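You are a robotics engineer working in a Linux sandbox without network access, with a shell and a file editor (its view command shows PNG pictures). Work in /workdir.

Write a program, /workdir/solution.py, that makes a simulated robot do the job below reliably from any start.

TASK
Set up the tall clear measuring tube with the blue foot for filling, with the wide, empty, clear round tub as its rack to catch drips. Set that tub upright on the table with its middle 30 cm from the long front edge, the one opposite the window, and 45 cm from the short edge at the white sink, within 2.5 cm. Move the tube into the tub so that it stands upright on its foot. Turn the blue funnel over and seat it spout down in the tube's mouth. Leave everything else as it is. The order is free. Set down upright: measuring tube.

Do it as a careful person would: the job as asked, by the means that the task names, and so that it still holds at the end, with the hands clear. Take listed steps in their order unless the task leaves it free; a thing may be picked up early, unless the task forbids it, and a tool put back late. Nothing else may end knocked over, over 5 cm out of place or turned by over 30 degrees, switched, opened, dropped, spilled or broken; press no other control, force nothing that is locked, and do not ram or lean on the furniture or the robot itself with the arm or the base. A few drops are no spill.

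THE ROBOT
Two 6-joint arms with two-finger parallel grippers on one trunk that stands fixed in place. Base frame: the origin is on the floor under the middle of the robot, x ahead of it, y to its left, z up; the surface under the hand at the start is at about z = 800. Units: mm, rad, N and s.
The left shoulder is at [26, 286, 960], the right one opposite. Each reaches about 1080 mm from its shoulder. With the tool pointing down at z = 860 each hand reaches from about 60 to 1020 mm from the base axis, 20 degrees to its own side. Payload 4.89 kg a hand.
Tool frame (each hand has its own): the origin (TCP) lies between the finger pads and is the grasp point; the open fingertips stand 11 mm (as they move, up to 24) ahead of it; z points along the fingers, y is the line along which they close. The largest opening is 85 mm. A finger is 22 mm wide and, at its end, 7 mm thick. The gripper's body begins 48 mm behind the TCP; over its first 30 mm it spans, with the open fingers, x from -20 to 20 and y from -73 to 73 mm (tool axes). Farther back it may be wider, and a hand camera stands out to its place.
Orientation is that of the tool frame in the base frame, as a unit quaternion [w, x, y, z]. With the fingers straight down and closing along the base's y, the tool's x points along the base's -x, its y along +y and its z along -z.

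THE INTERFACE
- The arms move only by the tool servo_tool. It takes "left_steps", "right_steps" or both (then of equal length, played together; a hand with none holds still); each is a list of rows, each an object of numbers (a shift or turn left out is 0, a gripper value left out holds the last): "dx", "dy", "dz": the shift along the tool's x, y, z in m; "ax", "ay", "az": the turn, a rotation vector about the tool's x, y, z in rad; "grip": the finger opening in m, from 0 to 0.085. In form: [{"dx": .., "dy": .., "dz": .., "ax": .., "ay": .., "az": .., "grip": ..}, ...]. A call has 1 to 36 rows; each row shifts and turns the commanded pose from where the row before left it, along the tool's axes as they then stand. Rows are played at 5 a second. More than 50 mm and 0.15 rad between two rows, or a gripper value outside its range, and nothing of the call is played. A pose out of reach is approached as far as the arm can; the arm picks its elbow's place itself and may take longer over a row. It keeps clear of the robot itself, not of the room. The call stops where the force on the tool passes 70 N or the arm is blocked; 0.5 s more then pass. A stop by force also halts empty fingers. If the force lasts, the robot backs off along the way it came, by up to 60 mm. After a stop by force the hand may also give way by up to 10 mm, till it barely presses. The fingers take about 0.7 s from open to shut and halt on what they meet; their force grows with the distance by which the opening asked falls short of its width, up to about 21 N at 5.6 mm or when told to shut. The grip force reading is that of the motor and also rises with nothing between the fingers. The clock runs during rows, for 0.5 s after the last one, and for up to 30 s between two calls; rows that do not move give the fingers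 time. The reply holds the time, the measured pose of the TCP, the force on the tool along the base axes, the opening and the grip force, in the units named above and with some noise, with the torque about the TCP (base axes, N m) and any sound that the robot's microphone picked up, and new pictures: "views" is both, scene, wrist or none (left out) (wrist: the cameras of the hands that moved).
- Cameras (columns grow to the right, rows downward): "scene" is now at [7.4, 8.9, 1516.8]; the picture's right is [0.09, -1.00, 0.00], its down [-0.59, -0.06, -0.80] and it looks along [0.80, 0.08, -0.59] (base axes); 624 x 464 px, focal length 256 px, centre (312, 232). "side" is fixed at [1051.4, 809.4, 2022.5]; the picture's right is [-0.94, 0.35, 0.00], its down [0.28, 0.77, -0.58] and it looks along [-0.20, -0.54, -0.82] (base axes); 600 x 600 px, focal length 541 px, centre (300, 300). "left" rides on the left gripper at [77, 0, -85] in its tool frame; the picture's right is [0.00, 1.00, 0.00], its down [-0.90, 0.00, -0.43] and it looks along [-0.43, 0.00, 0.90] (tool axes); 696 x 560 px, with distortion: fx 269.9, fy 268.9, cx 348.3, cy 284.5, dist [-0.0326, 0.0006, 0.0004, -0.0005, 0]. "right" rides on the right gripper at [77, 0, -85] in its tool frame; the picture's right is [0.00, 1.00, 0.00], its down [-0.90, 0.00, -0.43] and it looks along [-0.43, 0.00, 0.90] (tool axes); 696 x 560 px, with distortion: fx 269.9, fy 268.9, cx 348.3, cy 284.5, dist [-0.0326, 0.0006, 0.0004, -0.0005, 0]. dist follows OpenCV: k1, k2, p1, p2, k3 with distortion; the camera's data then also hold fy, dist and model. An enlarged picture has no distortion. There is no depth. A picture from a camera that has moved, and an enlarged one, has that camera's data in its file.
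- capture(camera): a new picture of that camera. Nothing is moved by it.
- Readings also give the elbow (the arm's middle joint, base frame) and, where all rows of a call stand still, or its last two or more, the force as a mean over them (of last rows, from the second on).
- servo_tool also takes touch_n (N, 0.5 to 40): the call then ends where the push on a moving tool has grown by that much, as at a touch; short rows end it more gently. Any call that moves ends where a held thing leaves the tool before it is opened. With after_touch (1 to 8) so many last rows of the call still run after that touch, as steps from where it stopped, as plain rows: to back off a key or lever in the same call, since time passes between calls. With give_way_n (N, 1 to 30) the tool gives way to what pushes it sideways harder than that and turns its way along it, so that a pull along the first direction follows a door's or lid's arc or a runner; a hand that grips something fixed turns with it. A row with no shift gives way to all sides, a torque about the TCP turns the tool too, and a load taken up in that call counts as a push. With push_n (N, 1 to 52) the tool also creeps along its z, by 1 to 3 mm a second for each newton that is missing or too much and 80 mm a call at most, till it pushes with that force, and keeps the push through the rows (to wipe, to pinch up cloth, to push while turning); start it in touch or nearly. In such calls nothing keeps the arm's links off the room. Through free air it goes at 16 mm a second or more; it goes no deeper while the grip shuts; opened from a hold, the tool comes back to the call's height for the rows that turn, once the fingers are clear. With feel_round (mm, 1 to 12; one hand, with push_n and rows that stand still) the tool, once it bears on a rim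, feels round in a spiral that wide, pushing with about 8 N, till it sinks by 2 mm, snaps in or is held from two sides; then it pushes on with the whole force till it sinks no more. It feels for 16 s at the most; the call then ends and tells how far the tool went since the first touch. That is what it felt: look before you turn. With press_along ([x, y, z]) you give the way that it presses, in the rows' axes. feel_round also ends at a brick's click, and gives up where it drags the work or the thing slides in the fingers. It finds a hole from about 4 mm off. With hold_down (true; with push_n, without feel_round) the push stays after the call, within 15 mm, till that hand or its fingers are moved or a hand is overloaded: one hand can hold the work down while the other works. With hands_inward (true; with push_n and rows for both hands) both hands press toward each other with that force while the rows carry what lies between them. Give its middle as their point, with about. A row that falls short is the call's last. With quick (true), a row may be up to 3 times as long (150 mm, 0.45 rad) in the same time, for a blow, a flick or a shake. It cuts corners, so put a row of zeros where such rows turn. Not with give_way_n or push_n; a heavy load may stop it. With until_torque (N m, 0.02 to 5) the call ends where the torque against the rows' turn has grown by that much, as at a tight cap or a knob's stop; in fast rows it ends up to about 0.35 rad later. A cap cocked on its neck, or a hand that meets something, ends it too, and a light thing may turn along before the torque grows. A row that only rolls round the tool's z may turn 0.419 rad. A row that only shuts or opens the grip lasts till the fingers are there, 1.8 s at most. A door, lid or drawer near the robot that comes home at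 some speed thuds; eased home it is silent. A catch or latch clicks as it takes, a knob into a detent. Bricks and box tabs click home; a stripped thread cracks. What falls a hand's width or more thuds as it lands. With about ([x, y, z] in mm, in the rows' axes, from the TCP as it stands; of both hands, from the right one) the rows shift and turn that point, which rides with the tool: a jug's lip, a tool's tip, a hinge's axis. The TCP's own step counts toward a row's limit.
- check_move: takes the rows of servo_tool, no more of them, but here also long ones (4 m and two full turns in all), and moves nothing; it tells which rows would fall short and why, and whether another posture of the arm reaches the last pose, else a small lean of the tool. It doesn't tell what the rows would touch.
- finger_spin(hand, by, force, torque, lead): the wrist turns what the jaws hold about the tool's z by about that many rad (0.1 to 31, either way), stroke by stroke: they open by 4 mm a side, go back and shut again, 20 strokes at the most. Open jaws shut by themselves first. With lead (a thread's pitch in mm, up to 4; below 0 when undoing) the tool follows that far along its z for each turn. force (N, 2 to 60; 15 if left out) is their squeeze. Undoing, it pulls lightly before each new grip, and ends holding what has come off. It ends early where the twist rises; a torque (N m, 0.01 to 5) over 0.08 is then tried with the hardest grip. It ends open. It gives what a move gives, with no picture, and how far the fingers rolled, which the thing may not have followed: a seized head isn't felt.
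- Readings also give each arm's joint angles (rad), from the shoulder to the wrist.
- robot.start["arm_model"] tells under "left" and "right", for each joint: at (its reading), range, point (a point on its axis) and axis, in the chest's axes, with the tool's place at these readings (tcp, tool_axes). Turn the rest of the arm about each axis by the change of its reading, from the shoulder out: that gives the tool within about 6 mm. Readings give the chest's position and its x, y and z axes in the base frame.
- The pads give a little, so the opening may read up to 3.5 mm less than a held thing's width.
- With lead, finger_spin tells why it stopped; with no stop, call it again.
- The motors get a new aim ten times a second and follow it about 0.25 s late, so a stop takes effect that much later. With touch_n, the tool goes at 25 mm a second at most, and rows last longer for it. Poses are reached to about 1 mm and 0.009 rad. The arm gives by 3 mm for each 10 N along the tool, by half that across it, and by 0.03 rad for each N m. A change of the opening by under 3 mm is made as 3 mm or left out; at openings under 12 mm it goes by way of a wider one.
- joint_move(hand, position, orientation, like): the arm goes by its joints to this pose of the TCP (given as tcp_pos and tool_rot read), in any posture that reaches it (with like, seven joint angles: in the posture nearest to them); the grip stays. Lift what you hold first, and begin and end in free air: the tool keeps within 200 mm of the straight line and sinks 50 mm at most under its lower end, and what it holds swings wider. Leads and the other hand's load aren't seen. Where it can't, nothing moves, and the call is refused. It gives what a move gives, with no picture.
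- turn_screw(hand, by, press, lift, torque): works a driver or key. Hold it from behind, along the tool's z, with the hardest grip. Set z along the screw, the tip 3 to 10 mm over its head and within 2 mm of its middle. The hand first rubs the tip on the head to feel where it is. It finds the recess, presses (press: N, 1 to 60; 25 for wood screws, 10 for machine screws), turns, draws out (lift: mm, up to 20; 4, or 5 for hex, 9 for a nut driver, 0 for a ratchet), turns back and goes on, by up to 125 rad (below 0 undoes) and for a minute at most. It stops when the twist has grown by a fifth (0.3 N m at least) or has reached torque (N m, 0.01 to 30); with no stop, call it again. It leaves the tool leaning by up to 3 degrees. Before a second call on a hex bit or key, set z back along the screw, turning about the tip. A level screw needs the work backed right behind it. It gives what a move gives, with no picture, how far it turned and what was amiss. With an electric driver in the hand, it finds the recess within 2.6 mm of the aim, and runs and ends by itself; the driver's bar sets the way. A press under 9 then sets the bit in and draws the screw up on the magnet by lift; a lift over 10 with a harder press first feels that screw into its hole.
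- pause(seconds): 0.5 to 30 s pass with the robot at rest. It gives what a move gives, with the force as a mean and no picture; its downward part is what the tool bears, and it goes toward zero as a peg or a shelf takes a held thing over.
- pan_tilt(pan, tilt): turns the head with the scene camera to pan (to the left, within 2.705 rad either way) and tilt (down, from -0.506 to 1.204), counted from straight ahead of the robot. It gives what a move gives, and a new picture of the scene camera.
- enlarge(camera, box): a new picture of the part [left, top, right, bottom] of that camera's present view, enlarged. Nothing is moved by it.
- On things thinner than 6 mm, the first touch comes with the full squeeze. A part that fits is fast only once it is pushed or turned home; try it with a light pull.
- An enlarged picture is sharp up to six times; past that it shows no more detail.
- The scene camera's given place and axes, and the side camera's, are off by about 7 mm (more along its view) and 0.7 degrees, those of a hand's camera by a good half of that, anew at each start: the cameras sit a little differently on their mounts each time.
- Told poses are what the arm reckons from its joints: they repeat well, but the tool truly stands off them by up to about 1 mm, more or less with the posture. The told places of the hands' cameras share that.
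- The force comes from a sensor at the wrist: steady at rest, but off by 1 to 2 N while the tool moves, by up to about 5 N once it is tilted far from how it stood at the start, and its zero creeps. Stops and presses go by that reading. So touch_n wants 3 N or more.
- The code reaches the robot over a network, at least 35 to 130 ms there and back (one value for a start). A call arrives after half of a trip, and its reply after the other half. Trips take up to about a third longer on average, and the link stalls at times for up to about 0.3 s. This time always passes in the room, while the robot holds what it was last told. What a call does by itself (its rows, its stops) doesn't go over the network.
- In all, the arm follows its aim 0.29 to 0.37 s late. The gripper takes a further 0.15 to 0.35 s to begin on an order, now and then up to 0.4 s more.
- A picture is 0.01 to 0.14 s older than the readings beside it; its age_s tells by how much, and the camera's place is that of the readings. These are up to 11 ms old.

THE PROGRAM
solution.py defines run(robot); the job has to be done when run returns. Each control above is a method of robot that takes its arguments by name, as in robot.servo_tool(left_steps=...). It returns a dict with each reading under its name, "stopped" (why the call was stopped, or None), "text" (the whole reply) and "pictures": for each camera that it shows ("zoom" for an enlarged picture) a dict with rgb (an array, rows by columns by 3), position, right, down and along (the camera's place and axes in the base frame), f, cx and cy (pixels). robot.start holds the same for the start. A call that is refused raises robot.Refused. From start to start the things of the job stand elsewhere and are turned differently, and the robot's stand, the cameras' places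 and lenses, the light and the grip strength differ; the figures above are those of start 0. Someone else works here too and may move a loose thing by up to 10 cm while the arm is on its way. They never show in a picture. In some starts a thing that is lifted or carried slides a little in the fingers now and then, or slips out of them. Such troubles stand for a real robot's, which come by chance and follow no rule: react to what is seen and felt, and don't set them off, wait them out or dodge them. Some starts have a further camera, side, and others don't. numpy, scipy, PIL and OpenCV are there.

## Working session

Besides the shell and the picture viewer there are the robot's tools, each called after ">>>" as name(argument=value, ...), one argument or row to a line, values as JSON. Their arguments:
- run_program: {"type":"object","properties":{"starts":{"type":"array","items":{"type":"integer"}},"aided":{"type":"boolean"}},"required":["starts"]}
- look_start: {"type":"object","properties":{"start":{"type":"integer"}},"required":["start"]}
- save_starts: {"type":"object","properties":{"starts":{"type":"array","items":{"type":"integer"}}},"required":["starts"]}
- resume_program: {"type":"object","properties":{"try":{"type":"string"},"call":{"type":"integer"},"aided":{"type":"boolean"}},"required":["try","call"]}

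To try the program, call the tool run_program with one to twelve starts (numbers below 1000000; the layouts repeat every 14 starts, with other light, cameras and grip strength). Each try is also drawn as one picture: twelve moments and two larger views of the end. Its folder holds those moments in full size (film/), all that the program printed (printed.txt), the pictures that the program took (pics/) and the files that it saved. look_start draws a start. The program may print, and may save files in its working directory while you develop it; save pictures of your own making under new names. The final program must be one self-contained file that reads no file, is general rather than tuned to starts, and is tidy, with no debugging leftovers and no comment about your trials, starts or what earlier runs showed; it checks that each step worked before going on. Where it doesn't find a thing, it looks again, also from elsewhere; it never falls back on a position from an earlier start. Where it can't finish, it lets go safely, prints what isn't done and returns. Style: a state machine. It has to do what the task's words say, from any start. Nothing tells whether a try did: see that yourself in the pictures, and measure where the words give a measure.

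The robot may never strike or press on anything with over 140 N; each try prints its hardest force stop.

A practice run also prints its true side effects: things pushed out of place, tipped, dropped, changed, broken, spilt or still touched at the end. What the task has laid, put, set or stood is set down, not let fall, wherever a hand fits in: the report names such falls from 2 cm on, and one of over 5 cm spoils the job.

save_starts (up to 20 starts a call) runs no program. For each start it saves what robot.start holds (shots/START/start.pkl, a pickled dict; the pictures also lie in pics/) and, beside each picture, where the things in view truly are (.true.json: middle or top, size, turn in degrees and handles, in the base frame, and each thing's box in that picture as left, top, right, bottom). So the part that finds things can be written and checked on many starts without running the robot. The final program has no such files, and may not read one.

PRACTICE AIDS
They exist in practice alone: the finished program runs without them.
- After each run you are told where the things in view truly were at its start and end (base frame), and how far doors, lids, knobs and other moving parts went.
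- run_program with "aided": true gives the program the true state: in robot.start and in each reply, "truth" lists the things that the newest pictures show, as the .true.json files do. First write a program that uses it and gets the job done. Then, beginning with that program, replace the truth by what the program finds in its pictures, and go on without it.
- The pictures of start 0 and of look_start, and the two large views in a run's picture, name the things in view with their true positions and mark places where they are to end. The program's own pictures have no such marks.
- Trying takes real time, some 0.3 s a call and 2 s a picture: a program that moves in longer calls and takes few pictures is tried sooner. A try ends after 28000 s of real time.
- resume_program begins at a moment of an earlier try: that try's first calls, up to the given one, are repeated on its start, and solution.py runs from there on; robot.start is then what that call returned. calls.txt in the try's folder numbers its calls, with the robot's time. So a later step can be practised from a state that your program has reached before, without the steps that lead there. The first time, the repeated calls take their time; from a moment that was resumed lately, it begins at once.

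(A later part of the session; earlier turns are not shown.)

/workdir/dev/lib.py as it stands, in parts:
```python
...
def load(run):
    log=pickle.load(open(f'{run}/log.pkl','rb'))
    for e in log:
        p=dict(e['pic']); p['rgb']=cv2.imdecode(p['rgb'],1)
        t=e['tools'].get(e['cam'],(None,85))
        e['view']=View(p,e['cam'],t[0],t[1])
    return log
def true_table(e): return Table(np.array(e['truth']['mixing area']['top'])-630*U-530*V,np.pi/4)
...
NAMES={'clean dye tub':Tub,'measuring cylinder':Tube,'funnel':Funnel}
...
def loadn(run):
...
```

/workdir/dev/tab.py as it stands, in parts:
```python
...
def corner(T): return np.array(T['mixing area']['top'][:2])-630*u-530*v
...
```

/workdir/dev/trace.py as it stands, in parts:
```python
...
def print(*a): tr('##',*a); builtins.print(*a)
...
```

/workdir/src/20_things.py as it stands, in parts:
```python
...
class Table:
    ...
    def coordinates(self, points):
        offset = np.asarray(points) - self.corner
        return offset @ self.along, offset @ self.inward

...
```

```bash
cd /workdir && cat dev/trace.py dev/lib.py dev/v.py dev/exp1.py; ls runs; ls runs/012_start8 runs/012_start8/* | head -60
```

```text
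# ======== dev tracing
import pickle,builtins,time
np.set_printoptions(precision=1,suppress=True,linewidth=200)
NAMES={'clean dye tub':Tub,'measuring cylinder':Tube,'funnel':Funnel}
LOGF=open('trace.txt','w'); LOG=[]; TRUTH={}; NOW=['start']; JOB=[None]
def tr(*a): builtins.print(*a,file=LOGF,flush=True)
def print(*a): tr('##',*a); builtins.print(*a)
_call=Link.call
def call(self,control,**kw):
    r=_call(self,control,**kw); NOW.append(control)
    if r.get('stopped'): tr('   stopped:',r['stopped'],r.get('left_ft_force'),r.get('right_ft_force'))
    for t in r.get('truth') or []:
        old=TRUTH.get(t['name']); TRUTH[t['name']]=t
        if t['name'] in NAMES and old!=t: tr('      truth',NAMES[t['name']].name,t['centre'],'yaw',t['yaw'],'tilt',t['tilt'],t['foot_top_z'])
    if control=='capture':
        j=JOB[0]; cam=kw['camera']; p=dict(r['pictures'][cam]); p['rgb']=cv2.imencode('.png',p['rgb'])[1]
        LOG.append(dict(tag=NOW[0],cam=cam,pic=p,truth={k:v for k,v in TRUTH.items() if k in NAMES or k=='mixing area'},tools={a.name:(a.pose,a.opening) for a in j.arms},
            others=np.vstack([g for o in j.arms if o.name!=cam for g in o.bulk(o.joints,o.opening)]),poses={k.name:v for k,v in j.poses.items()},in_hand=j.in_hand,holder=j.arm and j.arm.name))
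    return r
Link.call=call
def wrap(name):
    f=getattr(Job,name)
    def g(self):
        NOW[0]=name+'_'+(self.thing.name if self.thing else ''); tr(NOW[0],'call',len(NOW)-1,'t',self.link.readings['time_s'],self.arm and (self.arm.name,self.arm.flipped,self.arm.opening))
        s=f(self)
        if name in('survey','inspect'):
            tr('   poses',[(k.name,p[:3,3],round(np.degrees(angle_between(p[:3,2],UP)))) for k,p in self.poses.items()],'goal',self.planner.table.goal,'cups',len(self.planner.cups))
            if 'mixing area' in TRUTH: tr('   true goal',np.array(TRUTH['mixing area']['top'])-180*level(np.pi/4)-230*level(-np.pi/4))
        return s
    setattr(Job,name,g)
for s_ in State:
    if s_ is not State.END: wrap(s_.name.lower())
_fit=fit
def fit(thing,pose,views,spread,*a,**k):
    f=_fit(thing,pose,views,spread,*a,**k)
    if not NOW[0].startswith('survey') or f.quality>0.55:
        tr('     fit',thing.__name__,'pic',len(LOG)-1,'n',len(views),'q %.2f'%f.quality,'seen',f.seen,'pos',f.pose[:3,3],'d',f.pose[:3,3]-pose[:3,3],'tilt %.1f'%np.degrees(angle_between(f.pose[:3,2],UP)))
    return f
def run(robot):
    if 'arm_model' not in robot.start:
        robot.start['arm_model']=ARM_MODEL
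    j=JOB[0]=Job(robot)
    try: j.run()
    finally:
        pickle.dump(LOG,open('log.pkl','wb')); pickle.dump(j.eyes.mounts,open('mounts.pkl','wb')); pickle.dump(j.eyes.casts,open('casts.pkl','wb'))
        tr('END t',j.link.readings['time_s'],'cpu',time.process_time())
import pickle,sys,time,glob,os
exec(''.join(open(f).read() for f in sorted(glob.glob('/workdir/src/*.py'))))
from PIL import Image
np.set_printoptions(precision=1,suppress=True,linewidth=200)
U=level(np.pi/4); V=level(-np.pi/4)
def load(run):
    log=pickle.load(open(f'{run}/log.pkl','rb'))
    for e in log:
        p=dict(e['pic']); p['rgb']=cv2.imdecode(p['rgb'],1)
        t=e['tools'].get(e['cam'],(None,85))
        e['view']=View(p,e['cam'],t[0],t[1])
    return log
def true_table(e): return Table(np.array(e['truth']['mixing area']['top'])-630*U-530*V,np.pi/4)
def save(ims,cols,name='dev/o.png',scale=1):
    ims=[np.dstack([i]*3) if i.ndim==2 else i for i in ims]
    h=max(i.shape[0] for i in ims); w=max(i.shape[1] for i in ims)
    W=np.zeros((h*((len(ims)+cols-1)//cols),w*cols,3),'u1')
    for k,i in enumerate(ims): W[h*(k//cols):h*(k//cols)+i.shape[0],w*(k%cols):w*(k%cols)+i.shape[1]]=np.clip(i,0,255)
    if scale!=1: W=cv2.resize(W,None,fx=scale,fy=scale,interpolation=cv2.INTER_AREA)
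    Image.fromarray(W).save(name)
RUNS=sorted(glob.glob('runs/009_*')+glob.glob('runs/010_*'),key=lambda r:int(r.split('start')[1]))
NAMES={'clean dye tub':Tub,'measuring cylinder':Tube,'funnel':Funnel}
def loadc(run):
    log=load(run); m=pickle.load(open(run+'/mounts.pkl','rb'))
    for e in log:
        if e['cam'] in m: e['view'].place(m[e['cam']]); e['view'].mask(3)
    for c in m:
        cast=np.median(np.vstack([e['view'].log_colour[e['view'].free>0][::20] for e in log if e['cam']==c and e['tag'] in('start','survey')]),axis=0)
        for e in log:
            if e['cam']==c: e['view'].cast=cast
    return log
def true_base(e,th):
    t=e['truth'][[n for n in NAMES if NAMES[n] is th][0]]; c=np.array(t['centre'])
    if th is Funnel: c=c-10*level(rad(t['yaw']))
    c[2]=(t['foot_top_z'][0]+t['foot_top_z'][1])/2-{Tub:46,Tube:125,Funnel:62.5}[th]
    return c,t
def overlay(th,pose,v,size=300,reach=3):
    pts=np.vstack([v.project(p) for c,p,n in outline(th,pose,v)]); lo=np.clip(pts.min(0)-15,0,[690,550]); hi=np.clip(pts.max(0)+15,5,[696,560]); k=size/max((hi-lo).max(),30)
    im=cv2.warpAffine(v.rgb,np.array([[k,0,-k*lo[0]],[0,k,-k*lo[1]]]),(size,size),flags=cv2.INTER_CUBIC)
    for p,n,o,s in edges(th,pose,v,reach):
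        for q,w in zip(v.project(p),s): cv2.circle(im,tuple(((q-lo)*k*16).round().astype(int).tolist()),16,(int(255*(1-w)),int(255*w),0),-1,cv2.LINE_AA,4)
    return im
def loadn(run):
    log=pickle.load(open(f'{run}/log.pkl','rb')); m=pickle.load(open(run+'/mounts.pkl','rb')); c=pickle.load(open(run+'/casts.pkl','rb'))
    class L(list):
        def view(s,i):
            e=s[i]
            if 'view' not in e:
                p=dict(e['pic']); p['rgb']=cv2.imdecode(p['rgb'],1); t=e['tools'][e['cam']]
                v=e['view']=View(p,e['cam'],t[0],t[1],e['others']); v.place(m[e['cam']]); v.cast=c[e['cam']]; v.mask(4)
            return e['view']
    return L(log)
exec(open('dev/lib.py').read())
# v.py cols scale run:idx,idx ...
ims=[]
for a in sys.argv[3:]:
    r,ix=a.split(':'); log=loadn('runs/'+r)
    for i in ix.split(','):
        im=log.view(int(i)).rgb[:470].copy(); cv2.putText(im,f"{r} {i} {log[int(i)]['tag']}",(5,18),0,.6,(255,255,0),2); ims.append(im)
save(ims,int(sys.argv[1]),scale=float(sys.argv[2]))

np.set_printoptions(precision=1,suppress=True,linewidth=200)
def run(robot):
    link=Link(robot); L,R=arms=[Arm(link,'left'),Arm(link,'right')]; P=Planner(arms); P.unsure=False; out=open('trace.txt','w')
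    def tub():
        return [t for t in link.call('capture',camera='left')['truth'] if t['name']=='clean dye tub'][0]
    T={t['name']:t for t in robot.start['truth']}; t=T['clean dye tub']
    P.poses[Tube]=axis_pose(np.array(T['measuring cylinder']['centre'])-125*UP); P.poses[Funnel]=axis_pose(np.array(T['funnel']['centre'])-62*UP)
    P.go_home(R)
    for yaw in (0,23,47,70):
      for lean,slope,z in CONFIGS:
        c=np.array(t['centre'])-46*UP; o=level(rad(70+yaw)); s=rad(slope)
        zz=-np.cos(s)*UP-np.sin(s)*o; y=(np.cos(s)*o-np.sin(s)*UP)
        tool=make_pose(np.column_stack([np.cross(y,zz),y,zz])@turn([0,rad(-lean),0]),c+(74+(z-80)*.2)*o+z*UP)
        try:
            P.poses[Tub]=axis_pose(c)
            if L.pose[2,3]>1000: P.travel(L,backed(tool,115)); L.grip(44)
            else: L.go([shifted(L.pose,UP*55),backed(tool,70)],step=30)
            L.glide(tool); L.grip(0); w=L.opening
            up=shifted(tool,UP*35); L.go([up,shifted(up,[70,70,0]),up,shifted(up,[70,70,0]),up],step=32)
            t1=tub(); print(yaw,'rel',round((70+yaw-t['yaw'])%360),(lean,slope,z),'w',w,L.opening,'tilt',t1['tilt'],'d',np.array(t1['centre'])-c-81*UP,file=out,flush=True)
            L.feel(shifted(tool,-5*UP),4)
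        except Trouble as e: print(yaw,(lean,slope,z),'TROUBLE',e,file=out,flush=True)
        L.grip(44); t=tub()
        if t['tilt']>5: return
CONFIGS=[(0,8,80),(0,12,80),(0,12,86),(0,12,76),(35,8,80),(35,12,80),(35,12,86),(35,12,74)]
002_start0
003_start1
004_start7
005_start0
006_start0
007_start0
008_start0
009_start1
009_start2
009_start7
010_start10
010_start11
010_start12
010_start13
010_start3
010_start4
010_start5
010_start6
010_start8
010_start9
011_start1
012_start0
012_start10
012_start11
012_start12
012_start2
012_start3
012_start4
012_start5
012_start6
012_start7
012_start8
012_start9
013_start1
runs/012_start8/calls.txt
runs/012_start8/casts.pkl
runs/012_start8/film.png
runs/012_start8/log.pkl
runs/012_start8/mounts.pkl
runs/012_start8/printed.txt
runs/012_start8/solution.py
runs/012_start8/trace.txt

runs/012_start8:
calls.txt
casts.pkl
film
film.png
log.pkl
mounts.pkl
pics
printed.txt
solution.py
trace.txt

runs/012_start8/film:
00_0s.png
01_47s.png
02_95s.png
03_135s.png
04_201s.png
05_330s.png
06_457s.png
07_706s.png
08_828s.png
09_972s.png
10_1201s.png
11_1390s.png

runs/012_start8/pics:
000_left.json
000_left.png
000_right.json
000_right.png
000_scene.json
000_scene.png
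000_side.json
000_side.png
005_left.json
005_left.png
007_left.json
007_left.png
010_left.json
010_left.png
012_left.json
012_left.png
016_right.json
016_right.png
019_right.json
019_right.png
021_right.json
021_right.png
024_right.json
024_right.png
```

View /workdir/start0/pics/000_side.png

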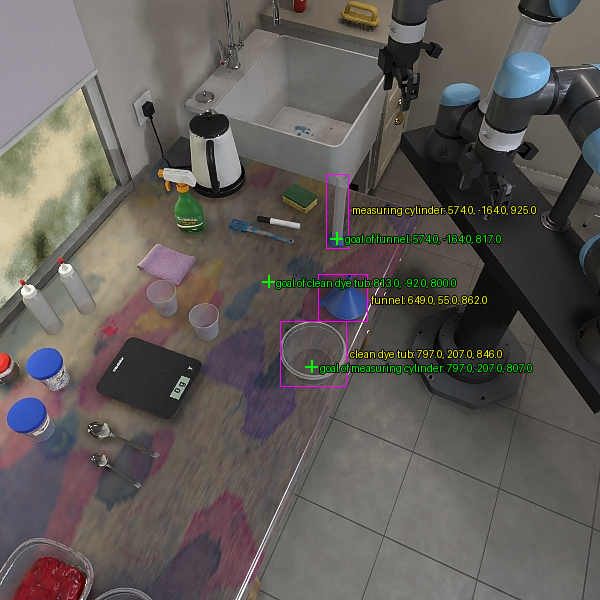

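View /workdir/start0/pics/000_scene.png

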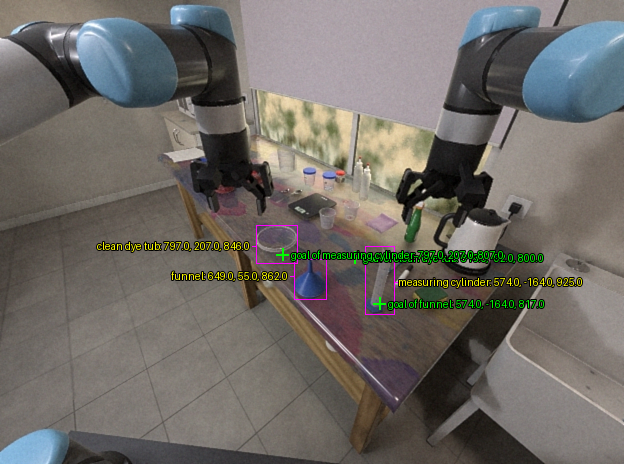

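```bash
cd /workdir && cat runs/012_start11/trace.txt | cut -c1-200 | head -80; echo; cat runs/012_start11/printed.txt | head
```

```text
survey_ call 0 t 0.0 None
      truth tub [1067.0, 418.0, 846.0] yaw 69.0 tilt 0 [800.0, 892.0]
      truth tube [675.0, 6.0, 925.0] yaw -171.0 tilt 0 [800.0, 1050.0]
      truth funnel [823.0, 235.0, 862.0] yaw -41.0 tilt 0 [800.0, 925.0]
     fit Cup pic 7 n 8 q 0.71 seen 320 pos [1073.9   70.6  800. ] d [ 3.5 -0.   0. ] tilt 0.0
     fit Tub pic 7 n 8 q 0.96 seen 416 pos [1065.7  416.9  800. ] d [-5.  -0.2  0. ] tilt 0.0
     fit Tub pic 7 n 8 q 0.96 seen 416 pos [1065.7  416.9  800. ] d [0. 0. 0.] tilt 0.0
     fit Tube pic 7 n 8 q 0.94 seen 763 pos [674.4   5.1 800. ] d [3.6 1.3 0. ] tilt 0.0
     fit Tube pic 7 n 8 q 0.94 seen 764 pos [674.4   5.1 800. ] d [0. 0. 0.] tilt 0.0
     fit Funnel pic 7 n 8 q 0.95 seen 757 pos [815. 241. 800.] d [-4.5 -3.1  0. ] tilt 0.0
     fit Funnel pic 7 n 8 q 0.95 seen 757 pos [815. 241. 800.] d [-0. -0.  0.] tilt 0.0
     fit Funnel pic 7 n 8 q 0.95 seen 758 pos [814.9 240.8 800. ] d [15.7 19.9  0. ] tilt 0.0
   poses [('tub', array([1065.7,  416.9,  800. ]), 0), ('tube', array([674.4,   5.1, 800. ]), 0), ('funnel', array([815., 241., 800.]), 0)] goal [847.5 -52.9 800. ] cups 1
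   true goal [848.1 -56.6 800. ]
choose_ call 20 t 36.2 None
approach_tub call 20 t 36.2 None
     fit Tub pic 8 n 1 q 0.99 seen 121 pos [1065.4  417.   800. ] d [-0.2  0.1  0. ] tilt 0.0
     fit Tub pic 9 n 1 q 0.75 seen 114 pos [1066.1  417.4  800. ] d [0.4 0.5 0. ] tilt 0.0
     fit Tub pic 10 n 1 q 0.74 seen 112 pos [1065.5  417.6  800. ] d [-0.6  0.2  0. ] tilt 0.0
     fit Tub pic 11 n 1 q 0.58 seen 103 pos [1066.1  417.2  800. ] d [ 0.1 -0.2  0. ] tilt 0.0
     fit Tub pic 12 n 1 q 0.61 seen 77 pos [1061.5  414.7  800. ] d [-4.6 -2.7  0. ] tilt 0.0
grip_tub call 31 t 58.7 ('left', False, 44.5)
      truth tub [1068.0, 420.0, 846.0] yaw 70.0 tilt 0 [800.0, 892.0]
      truth tub [1062.0, 424.0, 974.0] yaw 67.0 tilt 10 [912.0, 1037.0]
     fit Tub pic 13 n 1 q 0.46 seen 74 pos [1069.8  419.7  935.9] d [ 4.2  2.9 -3. ] tilt 4.1
     fit Tub pic 13 n 1 q 0.46 seen 74 pos [1069.8  419.7  935.9] d [ 4.2  2.9 -3. ] tilt 4.1
     fit Tub pic 13 n 1 q 0.42 seen 82 pos [1053.9  415.   924.5] d [-11.7  -1.9   0.6] tilt 4.2
     fit Tub pic 13 n 1 q 0.31 seen 47 pos [1066.9  417.8  956. ] d [1.2 1.1 2. ] tilt 0.5
     fit Tub pic 13 n 1 q 0.46 seen 72 pos [1070.7  421.1  936.4] d [-5.6 -2.2 -3.3] tilt 5.0
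     fit Tub pic 13 n 1 q 0.22 seen 80 pos [1078.9  425.5  926.7] d [2.8 2.1 2. ] tilt 7.2
     fit Tub pic 13 n 1 q 0.23 seen 57 pos [1075.8  423.   956.5] d [-0.5 -0.3  1.8] tilt 7.4
     fit Tub pic 13 n 1 q 0.33 seen 68 pos [1057.6  413.9  942.4] d [2.8 3.4 2.5] tilt 4.0
     fit Tub pic 13 n 1 q 0.35 seen 78 pos [1050.8  409.5  925.2] d [-3.9 -1.   0.2] tilt 7.9
     fit Tub pic 13 n 1 q 0.22 seen 30 pos [1047.1  407.   958.8] d [-7.8 -3.4  3.8] tilt 14.0
     fit Tub pic 13 n 1 q 0.62 seen 71 pos [1080.4  427.6  945.9] d [-8.7 -4.   2.9] tilt 14.7
     fit Tub pic 13 n 1 q 0.20 seen 84 pos [1072.1  422.2  930.2] d [-16.9  -9.5   2.1] tilt 11.5
     fit Tub pic 13 n 1 q 0.43 seen 65 pos [1092.9  433.6  952.3] d [ 3.8  2.1 -5.8] tilt 19.1
     fit Tub pic 13 n 1 q 0.27 seen 56 pos [1039.   402.7  944.1] d [-2.5 -0.4  0.5] tilt 19.4
     fit Tub pic 13 n 1 q 0.31 seen 71 pos [1052.7  409.4  926.6] d [11.2  6.2 -2. ] tilt 14.8
     fit Tub pic 13 n 1 q 0.21 seen 34 pos [1040.9  401.6  958.8] d [-0.6 -1.4  0.2] tilt 20.0
     fit Tub pic 13 n 1 q 0.25 seen 75 pos [1105.4  443.6  952. ] d [-0.2  0.7  0. ] tilt 28.9
     fit Tub pic 13 n 1 q 0.25 seen 98 pos [1109.2  446.9  941.9] d [3.7 3.9 4.9] tilt 36.4
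     fit Tub pic 13 n 1 q 0.56 seen 61 pos [1103.8  442.7  968.9] d [-1.8 -0.1  2. ] tilt 32.2
     fit Tub pic 13 n 1 q 0.22 seen 47 pos [1026.2  395.7  947.9] d [ 2.3  1.6 -5.1] tilt 27.8
     fit Tub pic 13 n 1 q 0.25 seen 48 pos [1010.   390.1  947.7] d [-13.9  -4.    9.7] tilt 38.3
     fit Tub pic 13 n 1 q 0.16 seen 40 pos [1026.3  394.   969.6] d [2.4 0.1 1.6] tilt 32.1
carry_tub call 34 t 64.0 ('left', False, 12.1)
      truth tub [842.0, -43.0, 972.0] yaw 14.0 tilt 15 [903.0, 1040.0]
aim_tub call 35 t 68.6 ('left', False, 12.1)
     fit Tub pic 15 n 2 q 0.51 seen 169 pos [849.3 -52.2 940.4] d [0.6 0.9 0.5] tilt 0.9
     fit Tub pic 15 n 2 q 0.51 seen 169 pos [849.3 -52.2 940.4] d [0.6 0.9 0.5] tilt 0.9
     fit Tub pic 15 n 2 q 0.55 seen 179 pos [840.9 -45.9 923.4] d [-7.8  7.2 -1.5] tilt 9.2
     fit Tub pic 15 n 2 q 0.24 seen 151 pos [844.6 -52.5 956.8] d [-4.1  0.7  1.9] tilt 2.7
     fit Tub pic 15 n 2 q 0.54 seen 166 pos [849.7 -53.1 941. ] d [-10.2   3.9   0.9] tilt 0.9
     fit Tub pic 15 n 2 q 0.35 seen 178 pos [855.  -54.6 925.8] d [-4.9  2.3  0.8] tilt 1.0
     fit Tub pic 15 n 2 q 0.54 seen 161 pos [859.3 -56.3 949.4] d [-0.5  0.6 -5.6] tilt 7.7
     fit Tub pic 15 n 2 q 0.57 seen 174 pos [832.  -46.9 932.9] d [-5.7  2.3 -8.4] tilt 9.7
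     fit Tub pic 15 n 2 q 0.63 seen 176 pos [832.1 -43.  930.4] d [-5.6  6.2  4.1] tilt 10.9
     fit Tub pic 15 n 2 q 0.30 seen 139 pos [841.7 -50.9 957. ] d [ 4.  -1.7  0.7] tilt 7.8
     fit Tub pic 15 n 2 q 0.33 seen 168 pos [871.5 -60.1 945.3] d [-2.2  1.1  2.8] tilt 14.2
     fit Tub pic 15 n 2 q 0.22 seen 190 pos [876.8 -61.6 926. ] d [ 3.2 -0.4 -1.5] tilt 19.2
     fit Tub pic 15 n 2 q 0.47 seen 159 pos [863.3 -57.7 952. ] d [-10.4   3.6  -5.5] tilt 10.2
     fit Tub pic 15 n 2 q 0.38 seen 148 pos [822.  -47.5 946.5] d [-2.5 -3.4  1.1] tilt 20.5
     fit Tub pic 15 n 2 q 0.62 seen 173 pos [829.3 -42.  930.3] d [ 4.8  2.1 -0.1] tilt 12.9
     fit Tub pic 15 n 2 q 0.24 seen 109 pos [827.7 -43.8 963.5] d [3.2 0.3 3.1] tilt 15.4
     fit Tub pic 15 n 2 q 0.24 seen 167 pos [887.3 -64.3 949. ] d [-4.9  2.1 -1. ] tilt 24.8
     fit Tub pic 15 n 2 q 0.22 seen 203 pos [888.7 -65.1 937.3] d [-3.4  1.2  2.3] tilt 34.7
     fit Tub pic 15 n 2 q 0.47 seen 160 pos [869.  -59.6 954.4] d [-23.2   6.8 -10.7] tilt 13.5
     fit Tub pic 15 n 2 q 0.33 seen 117 pos [805.8 -34.8 953.4] d [-1.9  2.1 -1.6] tilt 31.0
     fit Tub pic 15 n 2 q 0.31 seen 145 pos [811.6 -38.8 938.8] d [ 3.8 -1.9 -1.2] tilt 31.7
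     fit Tub pic 15 n 2 q 0.39 seen 88 pos [806.2 -36.2 973.3] d [-1.6  0.8  3.3] tilt 34.2
      truth tub [841.0, -44.0, 856.0] yaw 14.0 tilt 14 [789.0, 924.0]
     fit Tub pic 17 n 2 q 0.68 seen 174 pos [842.3 -50.6 820.5] d [-5.9  3.5 -5.2] tilt 3.4
      truth tub [842.0, -46.0, 854.0] yaw 13.0 tilt 11 [792.0, 917.0]
put_tub call 42 t 76.5 ('left', False, 12.1)
   stopped: stopped in row 5 (left hand): the force on the tool changed by as much as was asked; the commanded pose now lies on the row's line, as far along as the tool got [-1.0, -2.3, 2.4] [-1.0, 0.
      truth tub [843.0, -47.0, 855.0] yaw 14.0 tilt 11 [792.0, 918.0]
## put: the tub did not touch down where it should
recover_tub call 43 t 78.0 ('left', False, 12.1)
      truth tub [844.0, -47.0, 855.0] yaw 14.0 tilt 11 [791.0, 918.0]

put: the tub did not touch down where it should
carry: the left arm stopped: stopped in row 20 (left hand): the held thing left the tool; the commanded pose is now the measured one
survey: the tub is not found
survey: the tub is not found
survey: the tub is not found
survey: the tub is not found
survey: the tub is not found
survey: the tub is not found
survey: the tub is not found
survey: the tub is not found
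```

```bash
cd /workdir && cat runs/012_start8/trace.txt | cut -c1-200 | head -130
```

```text
survey_ call 0 t 0.0 None
      truth tub [996.0, 282.0, 846.0] yaw -165.0 tilt 0 [800.0, 892.0]
      truth tube [575.0, -104.0, 925.0] yaw 51.0 tilt 0 [800.0, 1050.0]
      truth funnel [627.0, 60.0, 862.0] yaw -66.0 tilt 0 [800.0, 925.0]
     fit Cup pic 7 n 8 q 0.80 seen 352 pos [1004.7   -0.6  800. ] d [-3.5 -0.4  0. ] tilt 0.0
     fit Tub pic 7 n 8 q 0.98 seen 633 pos [997.1 281.6 800. ] d [-4.4 -1.   0. ] tilt 0.0
     fit Tub pic 7 n 8 q 0.98 seen 633 pos [997.1 281.6 800. ] d [0. 0. 0.] tilt 0.0
     fit Tube pic 7 n 8 q 0.92 seen 754 pos [ 575.6 -104.   800. ] d [ 2.4 -1.9  0. ] tilt 0.0
     fit Tube pic 7 n 8 q 0.92 seen 755 pos [ 575.6 -104.   800. ] d [0. 0. 0.] tilt 0.0
     fit Funnel pic 7 n 8 q 0.94 seen 640 pos [624.4  69.3 800. ] d [-2.1 -1.8  0. ] tilt 0.0
     fit Funnel pic 7 n 8 q 0.94 seen 640 pos [624.4  69.3 800. ] d [-0.  0.  0.] tilt 0.0
   poses [('tub', array([997.1, 281.6, 800. ]), 0), ('tube', array([ 575.6, -104. ,  800. ]), 0), ('funnel', array([624.4,  69.3, 800. ]), 0)] goal [ 778.3 -123.6  800. ] cups 1
   true goal [ 778.1 -126.6  800. ]
choose_ call 20 t 35.0 None
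approach_tub call 20 t 35.0 None
     fit Tub pic 8 n 1 q 1.00 seen 121 pos [997.1 281.6 800. ] d [-0.  0.  0.] tilt 0.0
     fit Tub pic 9 n 1 q 1.00 seen 112 pos [997. 282. 800.] d [-0.1  0.3  0. ] tilt 0.0
     fit Tub pic 10 n 1 q 0.93 seen 110 pos [997.3 282.2 800. ] d [0.3 0.2 0. ] tilt 0.0
     fit Tub pic 11 n 1 q 0.82 seen 104 pos [997.3 282.3 800. ] d [0.2 0.4 0. ] tilt 0.0
     fit Tub pic 12 n 1 q 0.90 seen 86 pos [997.5 283.1 800. ] d [0.5 1.1 0. ] tilt 0.0
grip_tub call 31 t 56.7 ('left', False, 44.1)
      truth tub [1000.0, 286.0, 847.0] yaw -161.0 tilt 1 [800.0, 894.0]
      truth tub [1000.0, 286.0, 988.0] yaw -161.0 tilt 1 [941.0, 1035.0]
     fit Tub pic 13 n 1 q 0.90 seen 73 pos [1001.6  285.7  942.3] d [5.  3.5 1.3] tilt 1.0
carry_tub call 34 t 61.7 ('left', False, 14.1)
      truth tub [776.0, -123.0, 986.0] yaw 146.0 tilt 0 [940.0, 1032.0]
aim_tub call 35 t 65.7 ('left', False, 14.1)
      truth tub [777.0, -123.0, 986.0] yaw 146.0 tilt 0 [940.0, 1032.0]
     fit Tub pic 15 n 2 q 0.84 seen 166 pos [ 777.5 -123.6  940.8] d [-0.9  1.1 -0.1] tilt 0.1
      truth tub [777.0, -123.0, 866.0] yaw 146.0 tilt 0 [819.0, 912.0]
     fit Tub pic 17 n 2 q 0.97 seen 170 pos [ 779.  -123.8  820. ] d [ 1.1 -0.7 -0.1] tilt 0.5
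      truth tub [777.0, -123.0, 866.0] yaw 145.0 tilt 0 [819.0, 912.0]
put_tub call 42 t 73.0 ('left', False, 14.1)
   stopped: stopped in row 14 (left hand): the force on the tool changed by as much as was asked; the commanded pose now lies on the row's line, as far along as the tool got [1.3, 0.7, 0.8] [-1.5, 0.4
      truth tub [777.0, -123.0, 846.0] yaw 145.0 tilt 0 [800.0, 893.0]
      truth tub [777.0, -123.0, 846.0] yaw 145.0 tilt 0 [800.0, 892.0]
inspect_tub call 45 t 80.6 ('left', False, 44.3)
     fit Tub pic 19 n 2 q 1.00 seen 242 pos [ 778.4 -123.7  800. ] d [ 0.2 -0.1  0. ] tilt 0.0
   poses [('tub', array([ 778.4, -123.7,  800. ]), 0), ('tube', array([ 575.6, -104. ,  800. ]), 0), ('funnel', array([624.4,  69.3, 800. ]), 0)] goal [ 778.3 -123.6  800. ] cups 1
   true goal [ 778.1 -126.6  800. ]
choose_tub call 50 t 89.0 ('left', False, 44.3)
approach_tube call 50 t 89.0 ('left', False, 44.3)
     fit Tube pic 20 n 1 q 0.98 seen 130 pos [ 576.6 -103.5  800. ] d [1.  0.5 0. ] tilt 0.0
     fit Tube pic 21 n 1 q 0.93 seen 151 pos [ 577.1 -103.8  800. ] d [1.5 0.2 0. ] tilt 0.0
     fit Tube pic 22 n 1 q 0.94 seen 158 pos [ 576.9 -103.6  800. ] d [-0.1  0.2  0. ] tilt 0.0
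     fit Tube pic 23 n 1 q 0.82 seen 166 pos [ 577.2 -103.4  800. ] d [0.1 0.3 0. ] tilt 0.0
     fit Tube pic 24 n 1 q 0.83 seen 154 pos [ 577.1 -103.4  800. ] d [-0.   0.4  0. ] tilt 0.0
grip_tube call 61 t 100.1 ('right', False, 80.0)
      truth tube [575.0, -104.0, 1065.0] yaw 51.0 tilt 0 [940.0, 1190.0]
     fit Tube pic 25 n 1 q 0.90 seen 122 pos [ 577.4 -103.7  939. ] d [ 0.2  0.1 -0.8] tilt 0.1
carry_tube call 64 t 105.1 ('right', False, 30.0)
      truth tube [777.0, -123.0, 1069.0] yaw 46.0 tilt 0 [944.0, 1195.0]
aim_tube call 65 t 107.7 ('right', False, 30.0)
      truth tube [777.0, -123.0, 1070.0] yaw 46.0 tilt 0 [944.0, 1195.0]
     fit Tube pic 27 n 2 q 0.73 seen 231 pos [ 777.1 -121.9  945.2] d [-1.4  0.2  1.5] tilt 1.7
     fit Tub pic 27 n 1 q 0.87 seen 121 pos [ 778.  -124.1  800. ] d [-0.4 -0.4  0. ] tilt 0.0
      truth tube [775.0, -124.0, 948.0] yaw 46.0 tilt 2 [822.0, 1074.0]
     fit Tube pic 29 n 2 q 0.82 seen 221 pos [ 778.2 -124.1  826.6] d [-0.2 -0.1  2.8] tilt 0.9
     fit Tub pic 29 n 1 q 0.95 seen 121 pos [ 777.9 -124.   800. ] d [-0.5 -0.3  0. ] tilt 0.0
      truth tube [777.0, -124.0, 946.0] yaw 46.0 tilt 1 [820.0, 1071.0]
put_tube call 72 t 115.7 ('right', False, 30.0)
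   stopped: stopped in row 12 (right hand): the force on the tool changed by as much as was asked; the commanded pose now lies on the row's line, as far along as the tool got [1.5, 0.8, 0.2] [-1.3, 0.
      truth tube [777.0, -124.0, 929.0] yaw 46.0 tilt 0 [804.0, 1054.0]
inspect_tube call 75 t 122.8 ('right', False, 80.8)
     fit Tub pic 31 n 2 q 0.95 seen 242 pos [ 778.  -123.7  800. ] d [-0.4 -0.   0. ] tilt 0.0
     fit Tube pic 31 n 2 q 0.67 seen 275 pos [ 778.8 -124.9  804. ] d [ 0.4 -1.2  0. ] tilt 0.0
   poses [('tub', array([ 778. , -123.7,  800. ]), 0), ('tube', array([ 778.8, -124.9,  804. ]), 0), ('funnel', array([624.4,  69.3, 800. ]), 0)] goal [ 778.3 -123.6  800. ] cups 1
   true goal [ 778.1 -126.6  800. ]
choose_tube call 80 t 130.8 ('right', False, 80.8)
approach_funnel call 80 t 130.8 ('right', False, 80.8)
     fit Funnel pic 32 n 1 q 0.96 seen 119 pos [624.6  68.6 800. ] d [ 0.2 -0.7  0. ] tilt 0.0
     fit Funnel pic 33 n 1 q 0.98 seen 175 pos [624.2  69.3 800. ] d [-0.2  0.   0. ] tilt 0.0
     fit Funnel pic 34 n 1 q 0.96 seen 143 pos [624.1  69.2 800. ] d [-0.1 -0.   0. ] tilt 0.0
     fit Funnel pic 35 n 1 q 0.96 seen 113 pos [624.2  69.3 800. ] d [-0.1 -0.   0. ] tilt 0.0
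     fit Funnel pic 36 n 1 q 0.90 seen 112 pos [623.9  68.9 800. ] d [-0.3 -0.4  0. ] tilt 0.0
grip_funnel call 91 t 145.3 ('left', False, 64.5)
      truth funnel [628.0, 59.0, 863.0] yaw -66.0 tilt 0 [800.0, 925.0]
      truth funnel [628.0, 59.0, 1003.0] yaw -66.0 tilt 0 [941.0, 1066.0]
     fit Funnel pic 37 n 1 q 1.00 seen 31 pos [623.   69.6 942.2] d [-0.9  0.6  1.4] tilt 1.4
carry_funnel call 94 t 150.5 ('left', False, 18.5)
      truth funnel [794.0, -143.0, 1247.0] yaw -83.0 tilt 179 [1183.0, 1311.0]
      truth funnel [782.0, -137.0, 1153.0] yaw -83.0 tilt 179 [1089.0, 1217.0]
aim_funnel call 96 t 160.0 ('left', False, 18.5)
     fit Funnel pic 39 n 2 q 0.88 seen 131 pos [ 781.6 -125.3 1215.5] d [ 2.3 -0.1 -0.1] tilt 179.5
     fit Tube pic 39 n 1 q 0.83 seen 124 pos [ 780.6 -124.2  804. ] d [1.8 0.7 0. ] tilt 0.0
      truth funnel [779.0, -135.0, 1126.0] yaw -83.0 tilt 178 [1062.0, 1191.0]
     fit Funnel pic 41 n 2 q 0.84 seen 113 pos [ 777.9 -123.7 1190.8] d [-0.1  0.8  2.1] tilt 177.7
     fit Tube pic 41 n 1 q 0.79 seen 108 pos [ 780.3 -124.3  804. ] d [1.5 0.6 0. ] tilt 0.0
      truth funnel [782.0, -137.0, 1128.0] yaw -83.0 tilt 177 [1061.0, 1194.0]
seat_funnel call 103 t 165.9 ('left', False, 18.5)
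   stopped: stopped in row 7 (left hand): the force on the tool changed by as much as was asked; the commanded pose now lies on the row's line, as far along as the tool got [3.8, -0.1, 2.7] [-1.7, 0.4
      truth funnel [782.0, -137.0, 1116.0] yaw -83.0 tilt 177 [1050.0, 1183.0]
## seat: the spout did not enter the tube
recover_funnel call 104 t 167.9 ('left', False, 18.5)
      truth funnel [782.0, -138.0, 1167.0] yaw -83.0 tilt 177 [1100.0, 1233.0]
carry_funnel call 106 t 171.6 ('left', False, 18.5)
      truth funnel [627.0, 56.0, 1003.0] yaw -66.0 tilt 3 [937.0, 1070.0]
aim_funnel call 107 t 179.5 ('left', False, 18.5)
      truth funnel [627.0, 57.0, 1003.0] yaw -66.0 tilt 3 [936.0, 1069.0]
     fit Funnel pic 43 n 2 q 0.90 seen 109 pos [626.8  68.4 942.1] d [ 3.1 -0.5  2.4] tilt 2.5
      truth funnel [627.0, 58.0, 881.0] yaw -66.0 tilt 1 [817.0, 945.0]
     fit Funnel pic 45 n 2 q 0.95 seen 103 pos [625.1  68.7 820.3] d [ 0.6 -0.   0. ] tilt 0.4
      truth funnel [627.0, 59.0, 881.0] yaw -66.0 tilt 1 [817.0, 945.0]
put_funnel call 114 t 186.2 ('left', False, 18.5)
   stopped: stopped in row 12 (left hand): the force on the tool changed by as much as was asked; the commanded pose now lies on the row's line, as far along as the tool got [0.1, 1.8, 0.6] [-1.8, 0.5
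      truth funnel [626.0, 59.0, 863.0] yaw -66.0 tilt 1 [800.0, 927.0]
      truth funnel [626.0, 59.0, 862.0] yaw -66.0 tilt 0 [800.0, 925.0]
inspect_funnel call 117 t 193.3 ('left', False, 64.5)
     fit Funnel pic 47 n 2 q 0.96 seen 230 pos [624.2  69.5 800. ] d [0.  0.2 0. ] tilt 0.0
   poses [('tub', array([ 778. , -123.7,  800. ]), 0), ('tube', array([ 778.8, -124.9,  804. ]), 0), ('funnel', array([624.2,  69.5, 800. ]), 0)] goal [ 778.3 -123.6  800. ] cups 1
   true goal [ 778.1 -126.6  800. ]
choose_funnel call 122 t 204.2 ('left', False, 64.5)
approach_funnel call 122 t 204.2 ('left', False, 64.5)
     fit Funnel pic 48 n 1 q 0.96 seen 119 pos [624.2  68.1 800. ] d [-0.  -1.4  0. ] tilt 0.0
     fit Funnel pic 49 n 1 q 0.97 seen 175 pos [623.4  68.9 800. ] d [-0.9 -0.6  0. ] tilt 0.0
     fit Funnel pic 50 n 1 q 0.97 seen 145 pos [623.4  68.7 800. ] d [ 0.1 -0.1  0. ] tilt 0.0
     fit Funnel pic 51 n 1 q 0.96 seen 114 pos [623.4  68.8 800. ] d [ 0.1 -0.1  0. ] tilt 0.0
     fit Funnel pic 52 n 1 q 0.91 seen 112 pos [623.2  68.5 800. ] d [-0.1 -0.4  0. ] tilt 0.0
grip_funnel call 133 t 218.2 ('left', False, 64.0)
      truth funnel [627.0, 59.0, 862.0] yaw -66.0 tilt 0 [800.0, 925.0]
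      truth funnel [627.0, 60.0, 1003.0] yaw -66.0 tilt 0 [940.0, 1066.0]
     fit Funnel pic 53 n 1 q 1.00 seen 31 pos [622.7  70.8 942.1] d [-0.5  1.3  1.8] tilt 1.3
carry_funnel call 136 t 223.4 ('left', False, 18.1)
      truth funnel [784.0, -136.0, 1152.0] yaw -80.0 tilt 179 [1088.0, 1216.0]
aim_funnel call 137 t 231.5 ('left', False, 18.1)
     fit Funnel pic 55 n 2 q 0.87 seen 119 pos [ 783.5 -125.6 1214.9] d [ 3.1 -1.   0.7] tilt 179.9
     fit Tube pic 55 n 1 q 0.83 seen 124 pos [ 780.3 -124.1  804. ] d [1.5 0.7 0. ] tilt 0.0
      truth funnel [779.0, -136.0, 1127.0] yaw -80.0 tilt 179 [1063.0, 1191.0]
     fit Funnel pic 57 n 2 q 0.86 seen 107 pos [ 777.3 -124.8 1191.4] d [-1.   0.6  1.9] tilt 177.6
     fit Tube pic 57 n 1 q 0.80 seen 108 pos [ 780.3 -124.3  804. ] d [1.5 0.6 0. ] tilt 0.0
```

```bash
cd /workdir && python3 dev/v.py 3 0.9 012_start8:37,38,39,40,41,31
```

```text
(no output)
```

View /workdir/dev/o.png

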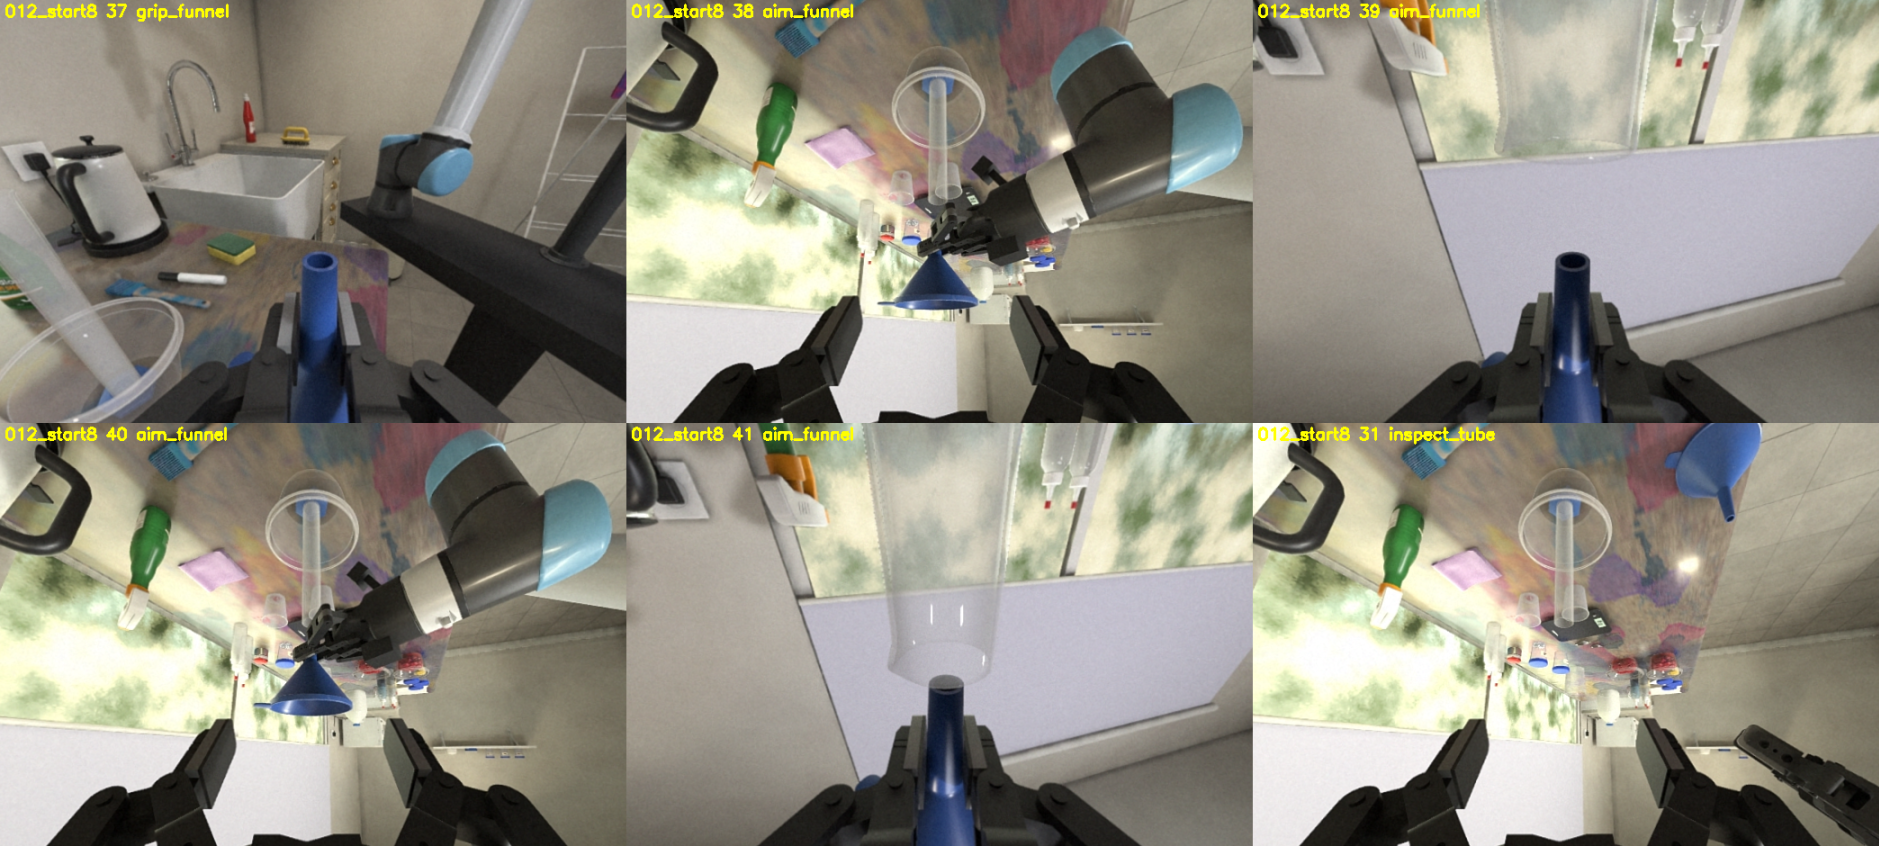

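```bash
cd /workdir && for s in 3 12; do echo == $s; cut -c1-220 runs/010_start$s/printed.txt | tail -12; tail -5 runs/010_start$s/calls.txt | cut -c1-200; done; grep -h "truth tub " runs/012_start3/trace.txt runs/012_start12/trace.txt | cut -c1-120; grep -c . runs/012_*/printed.txt; cat dev/t17.py
```

```text
== 3
TROUBLE the left arm stopped: stopped in row 8 (left hand): the held thing left the tool; the commanded pose is now the measured one [ 906.5  235.9 1018.9] [ 440.1 -340.4 1260.5] 0.0 85.0
30 51.9 s servo_tool
31 54.0 s pause
32 54.2 s capture
33 54.3 s capture
34 54.4 s capture
== 12
TROUBLE the left arm stopped: stopped in row 7 (left hand): the held thing left the tool; the commanded pose is now the measured one [992.4 386.5 962. ] [ 439.8 -340.1 1259.2] 0.0 85.1
28 45.3 s servo_tool
29 47.4 s pause
30 47.5 s capture
31 47.6 s capture
32 47.6 s capture
      truth tub [968.0, 381.0, 846.0] yaw 16.0 tilt 0 [800.0, 892.0]
      truth tub [953.0, 310.0, 846.0] yaw 17.0 tilt 0 [800.0, 892.0]
      truth tub [953.0, 309.0, 846.0] yaw 17.0 tilt 0 [800.0, 892.0]
      truth tub [953.0, 310.0, 846.0] yaw 17.0 tilt 0 [800.0, 892.0]
      truth tub [947.0, 311.0, 976.0] yaw 18.0 tilt 8 [917.0, 1035.0]
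      truth tub [773.0, -124.0, 980.0] yaw -14.0 tilt 6 [926.0, 1034.0]
      truth tub [773.0, -124.0, 859.0] yaw -14.0 tilt 6 [805.0, 914.0]
      truth tub [773.0, -121.0, 867.0] yaw -14.0 tilt 4 [813.0, 920.0]
      truth tub [776.0, -122.0, 849.0] yaw -14.0 tilt 2 [801.0, 897.0]
      truth tub [775.0, -121.0, 846.0] yaw -12.0 tilt 0 [800.0, 892.0]
      truth tub [1018.0, 318.0, 846.0] yaw -75.0 tilt 0 [800.0, 892.0]
      truth tub [1017.0, 375.0, 846.0] yaw -77.0 tilt 0 [800.0, 892.0]
      truth tub [1018.0, 380.0, 846.0] yaw -76.0 tilt 0 [800.0, 893.0]
      truth tub [1018.0, 380.0, 987.0] yaw -76.0 tilt 0 [941.0, 1034.0]
      truth tub [809.0, -81.0, 992.0] yaw -110.0 tilt 1 [944.0, 1040.0]
      truth tub [820.0, -84.0, 869.0] yaw -110.0 tilt 5 [815.0, 923.0]
      truth tub [811.0, -84.0, 866.0] yaw -111.0 tilt 0 [819.0, 913.0]
      truth tub [812.0, -85.0, 846.0] yaw -111.0 tilt 0 [800.0, 893.0]
      truth tub [812.0, -84.0, 846.0] yaw -111.0 tilt 0 [800.0, 892.0]
runs/012_start0/printed.txt:2
runs/012_start10/printed.txt:1
runs/012_start11/printed.txt:15
runs/012_start12/printed.txt:2
runs/012_start2/printed.txt:1
runs/012_start3/printed.txt:2
runs/012_start4/printed.txt:1
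runs/012_start5/printed.txt:1
runs/012_start6/printed.txt:1
runs/012_start7/printed.txt:1
runs/012_start8/printed.txt:18
runs/012_start9/printed.txt:2
exec(open('dev/lib.py').read())
H={Tub:46,Tube:125,Funnel:62.5}
res={}
for r in RUNS:
    log=loadc(r)
    for th in (Tub,Tube,Funnel):
        es=[e for e in log if e['tag']=='at_'+th.name]
        if not es: continue
        e=es[-1]; c,_=true_base(e,th); c[2]=800
        in_hand=np.linalg.inv(e['view'].tool)@axis_pose(c)
        for tag in ('gripped','lifted','above','near'):
            es=[e for e in log if e['tag']==tag+'_'+th.name]
            if not es: continue
            e=es[-1]; v=e['view']; _,t=true_base(e,th)
            f=fit(th,v.tool@in_hand,[v],BETWEEN_FINGERS,v.tool)
            d=apply(f.pose,UP*H[th])-t['centre']; d0=apply(v.tool@in_hand,UP*H[th])-t['centre']
            res.setdefault((th.name,tag),[]).append([np.hypot(*d[:2]),d[2],np.degrees(angle_between(f.pose[:3,2],UP)),t['tilt'],f.quality*100,f.seen,np.hypot(*d0[:2]),d0[2]])
for k,v in res.items():
    v=np.array(v); print(k,'seen',v[:,5].min(),'q',v[:,4].round().astype(int),'\n  dxy',v[:,0],'\n  dz ',v[:,1],'\n  tilt',v[:,2].round().astype(int),'\n  true',v[:,3].astype(int))
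```

```bash
cd /workdir && cat > dev/t20.py <<'E'
exec(open('dev/lib.py').read())
for n in [0,2,3,4,5,6,7,8,9,10,11,12]:
    log=loadn(f'runs/012_start{n}'); e=log[0]; T=true_table(e)
    print(n,[(NAMES[k].name,np.round(T.coordinates(np.array(v['centre'])))) for k,v in e['truth'].items() if k in NAMES],'corner',T.corner[:2])
E
python3 dev/t20.py; python3 - <<'E'
import json,glob
t=json.load(open(glob.glob('/workdir/shots/0/pics/*side.true.json')[0]))
print(t if isinstance(t,list) else t.keys())
E
```

```text
0 [('tub', array([650.,  77.])), ('tube', array([230., 182.])), ('funnel', array([438.,  80.]))] corner [ 282.8 -197.7]
2 [('tub', array([868., 169.])), ('tube', array([116., 108.])), ('funnel', array([433., 104.]))] corner [ 282.8 -197.7]
3 [('tub', array([944.,  75.])), ('tube', array([164., 114.])), ('funnel', array([502., 105.]))] corner [ 247.8 -233.7]
4 [('tub', array([788.,  50.])), ('tube', array([129.,  66.])), ('funnel', array([570., 106.]))] corner [ 247.8 -232.7]
5 [('tub', array([846., 101.])), ('tube', array([186., 217.])), ('funnel', array([516., 106.]))] corner [ 247.8 -233.7]
6 [('tub', array([775., 188.])), ('tube', array([130., 197.])), ('funnel', array([557.,  57.]))] corner [ 247.8 -162.7]
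7 [('tub', array([858., 168.])), ('tube', array([118., 185.])), ('funnel', array([644., 151.]))] corner [ 353.8 -197.7]
8 [('tub', array([893., 165.])), ('tube', array([322., 140.])), ('funnel', array([475.,  61.]))] corner [ 247.8 -232.7]
9 [('tub', array([788.,  92.])), ('tube', array([189., 246.])), ('funnel', array([525.,  58.]))] corner [ 247.8 -162.7]
10 [('tub', array([535., 267.])), ('tube', array([296., 171.])), ('funnel', array([467.,  68.]))] corner [ 211.8 -197.7]
11 [('tub', array([940., 119.])), ('tube', array([372., 133.])), ('funnel', array([638.,  76.]))] corner [ 317.8 -162.7]
12 [('tub', array([885., 155.])), ('tube', array([132., 191.])), ('funnel', array([582.,  70.]))] corner [ 282.8 -197.7]
dict_keys(['time_s', 'things'])
```

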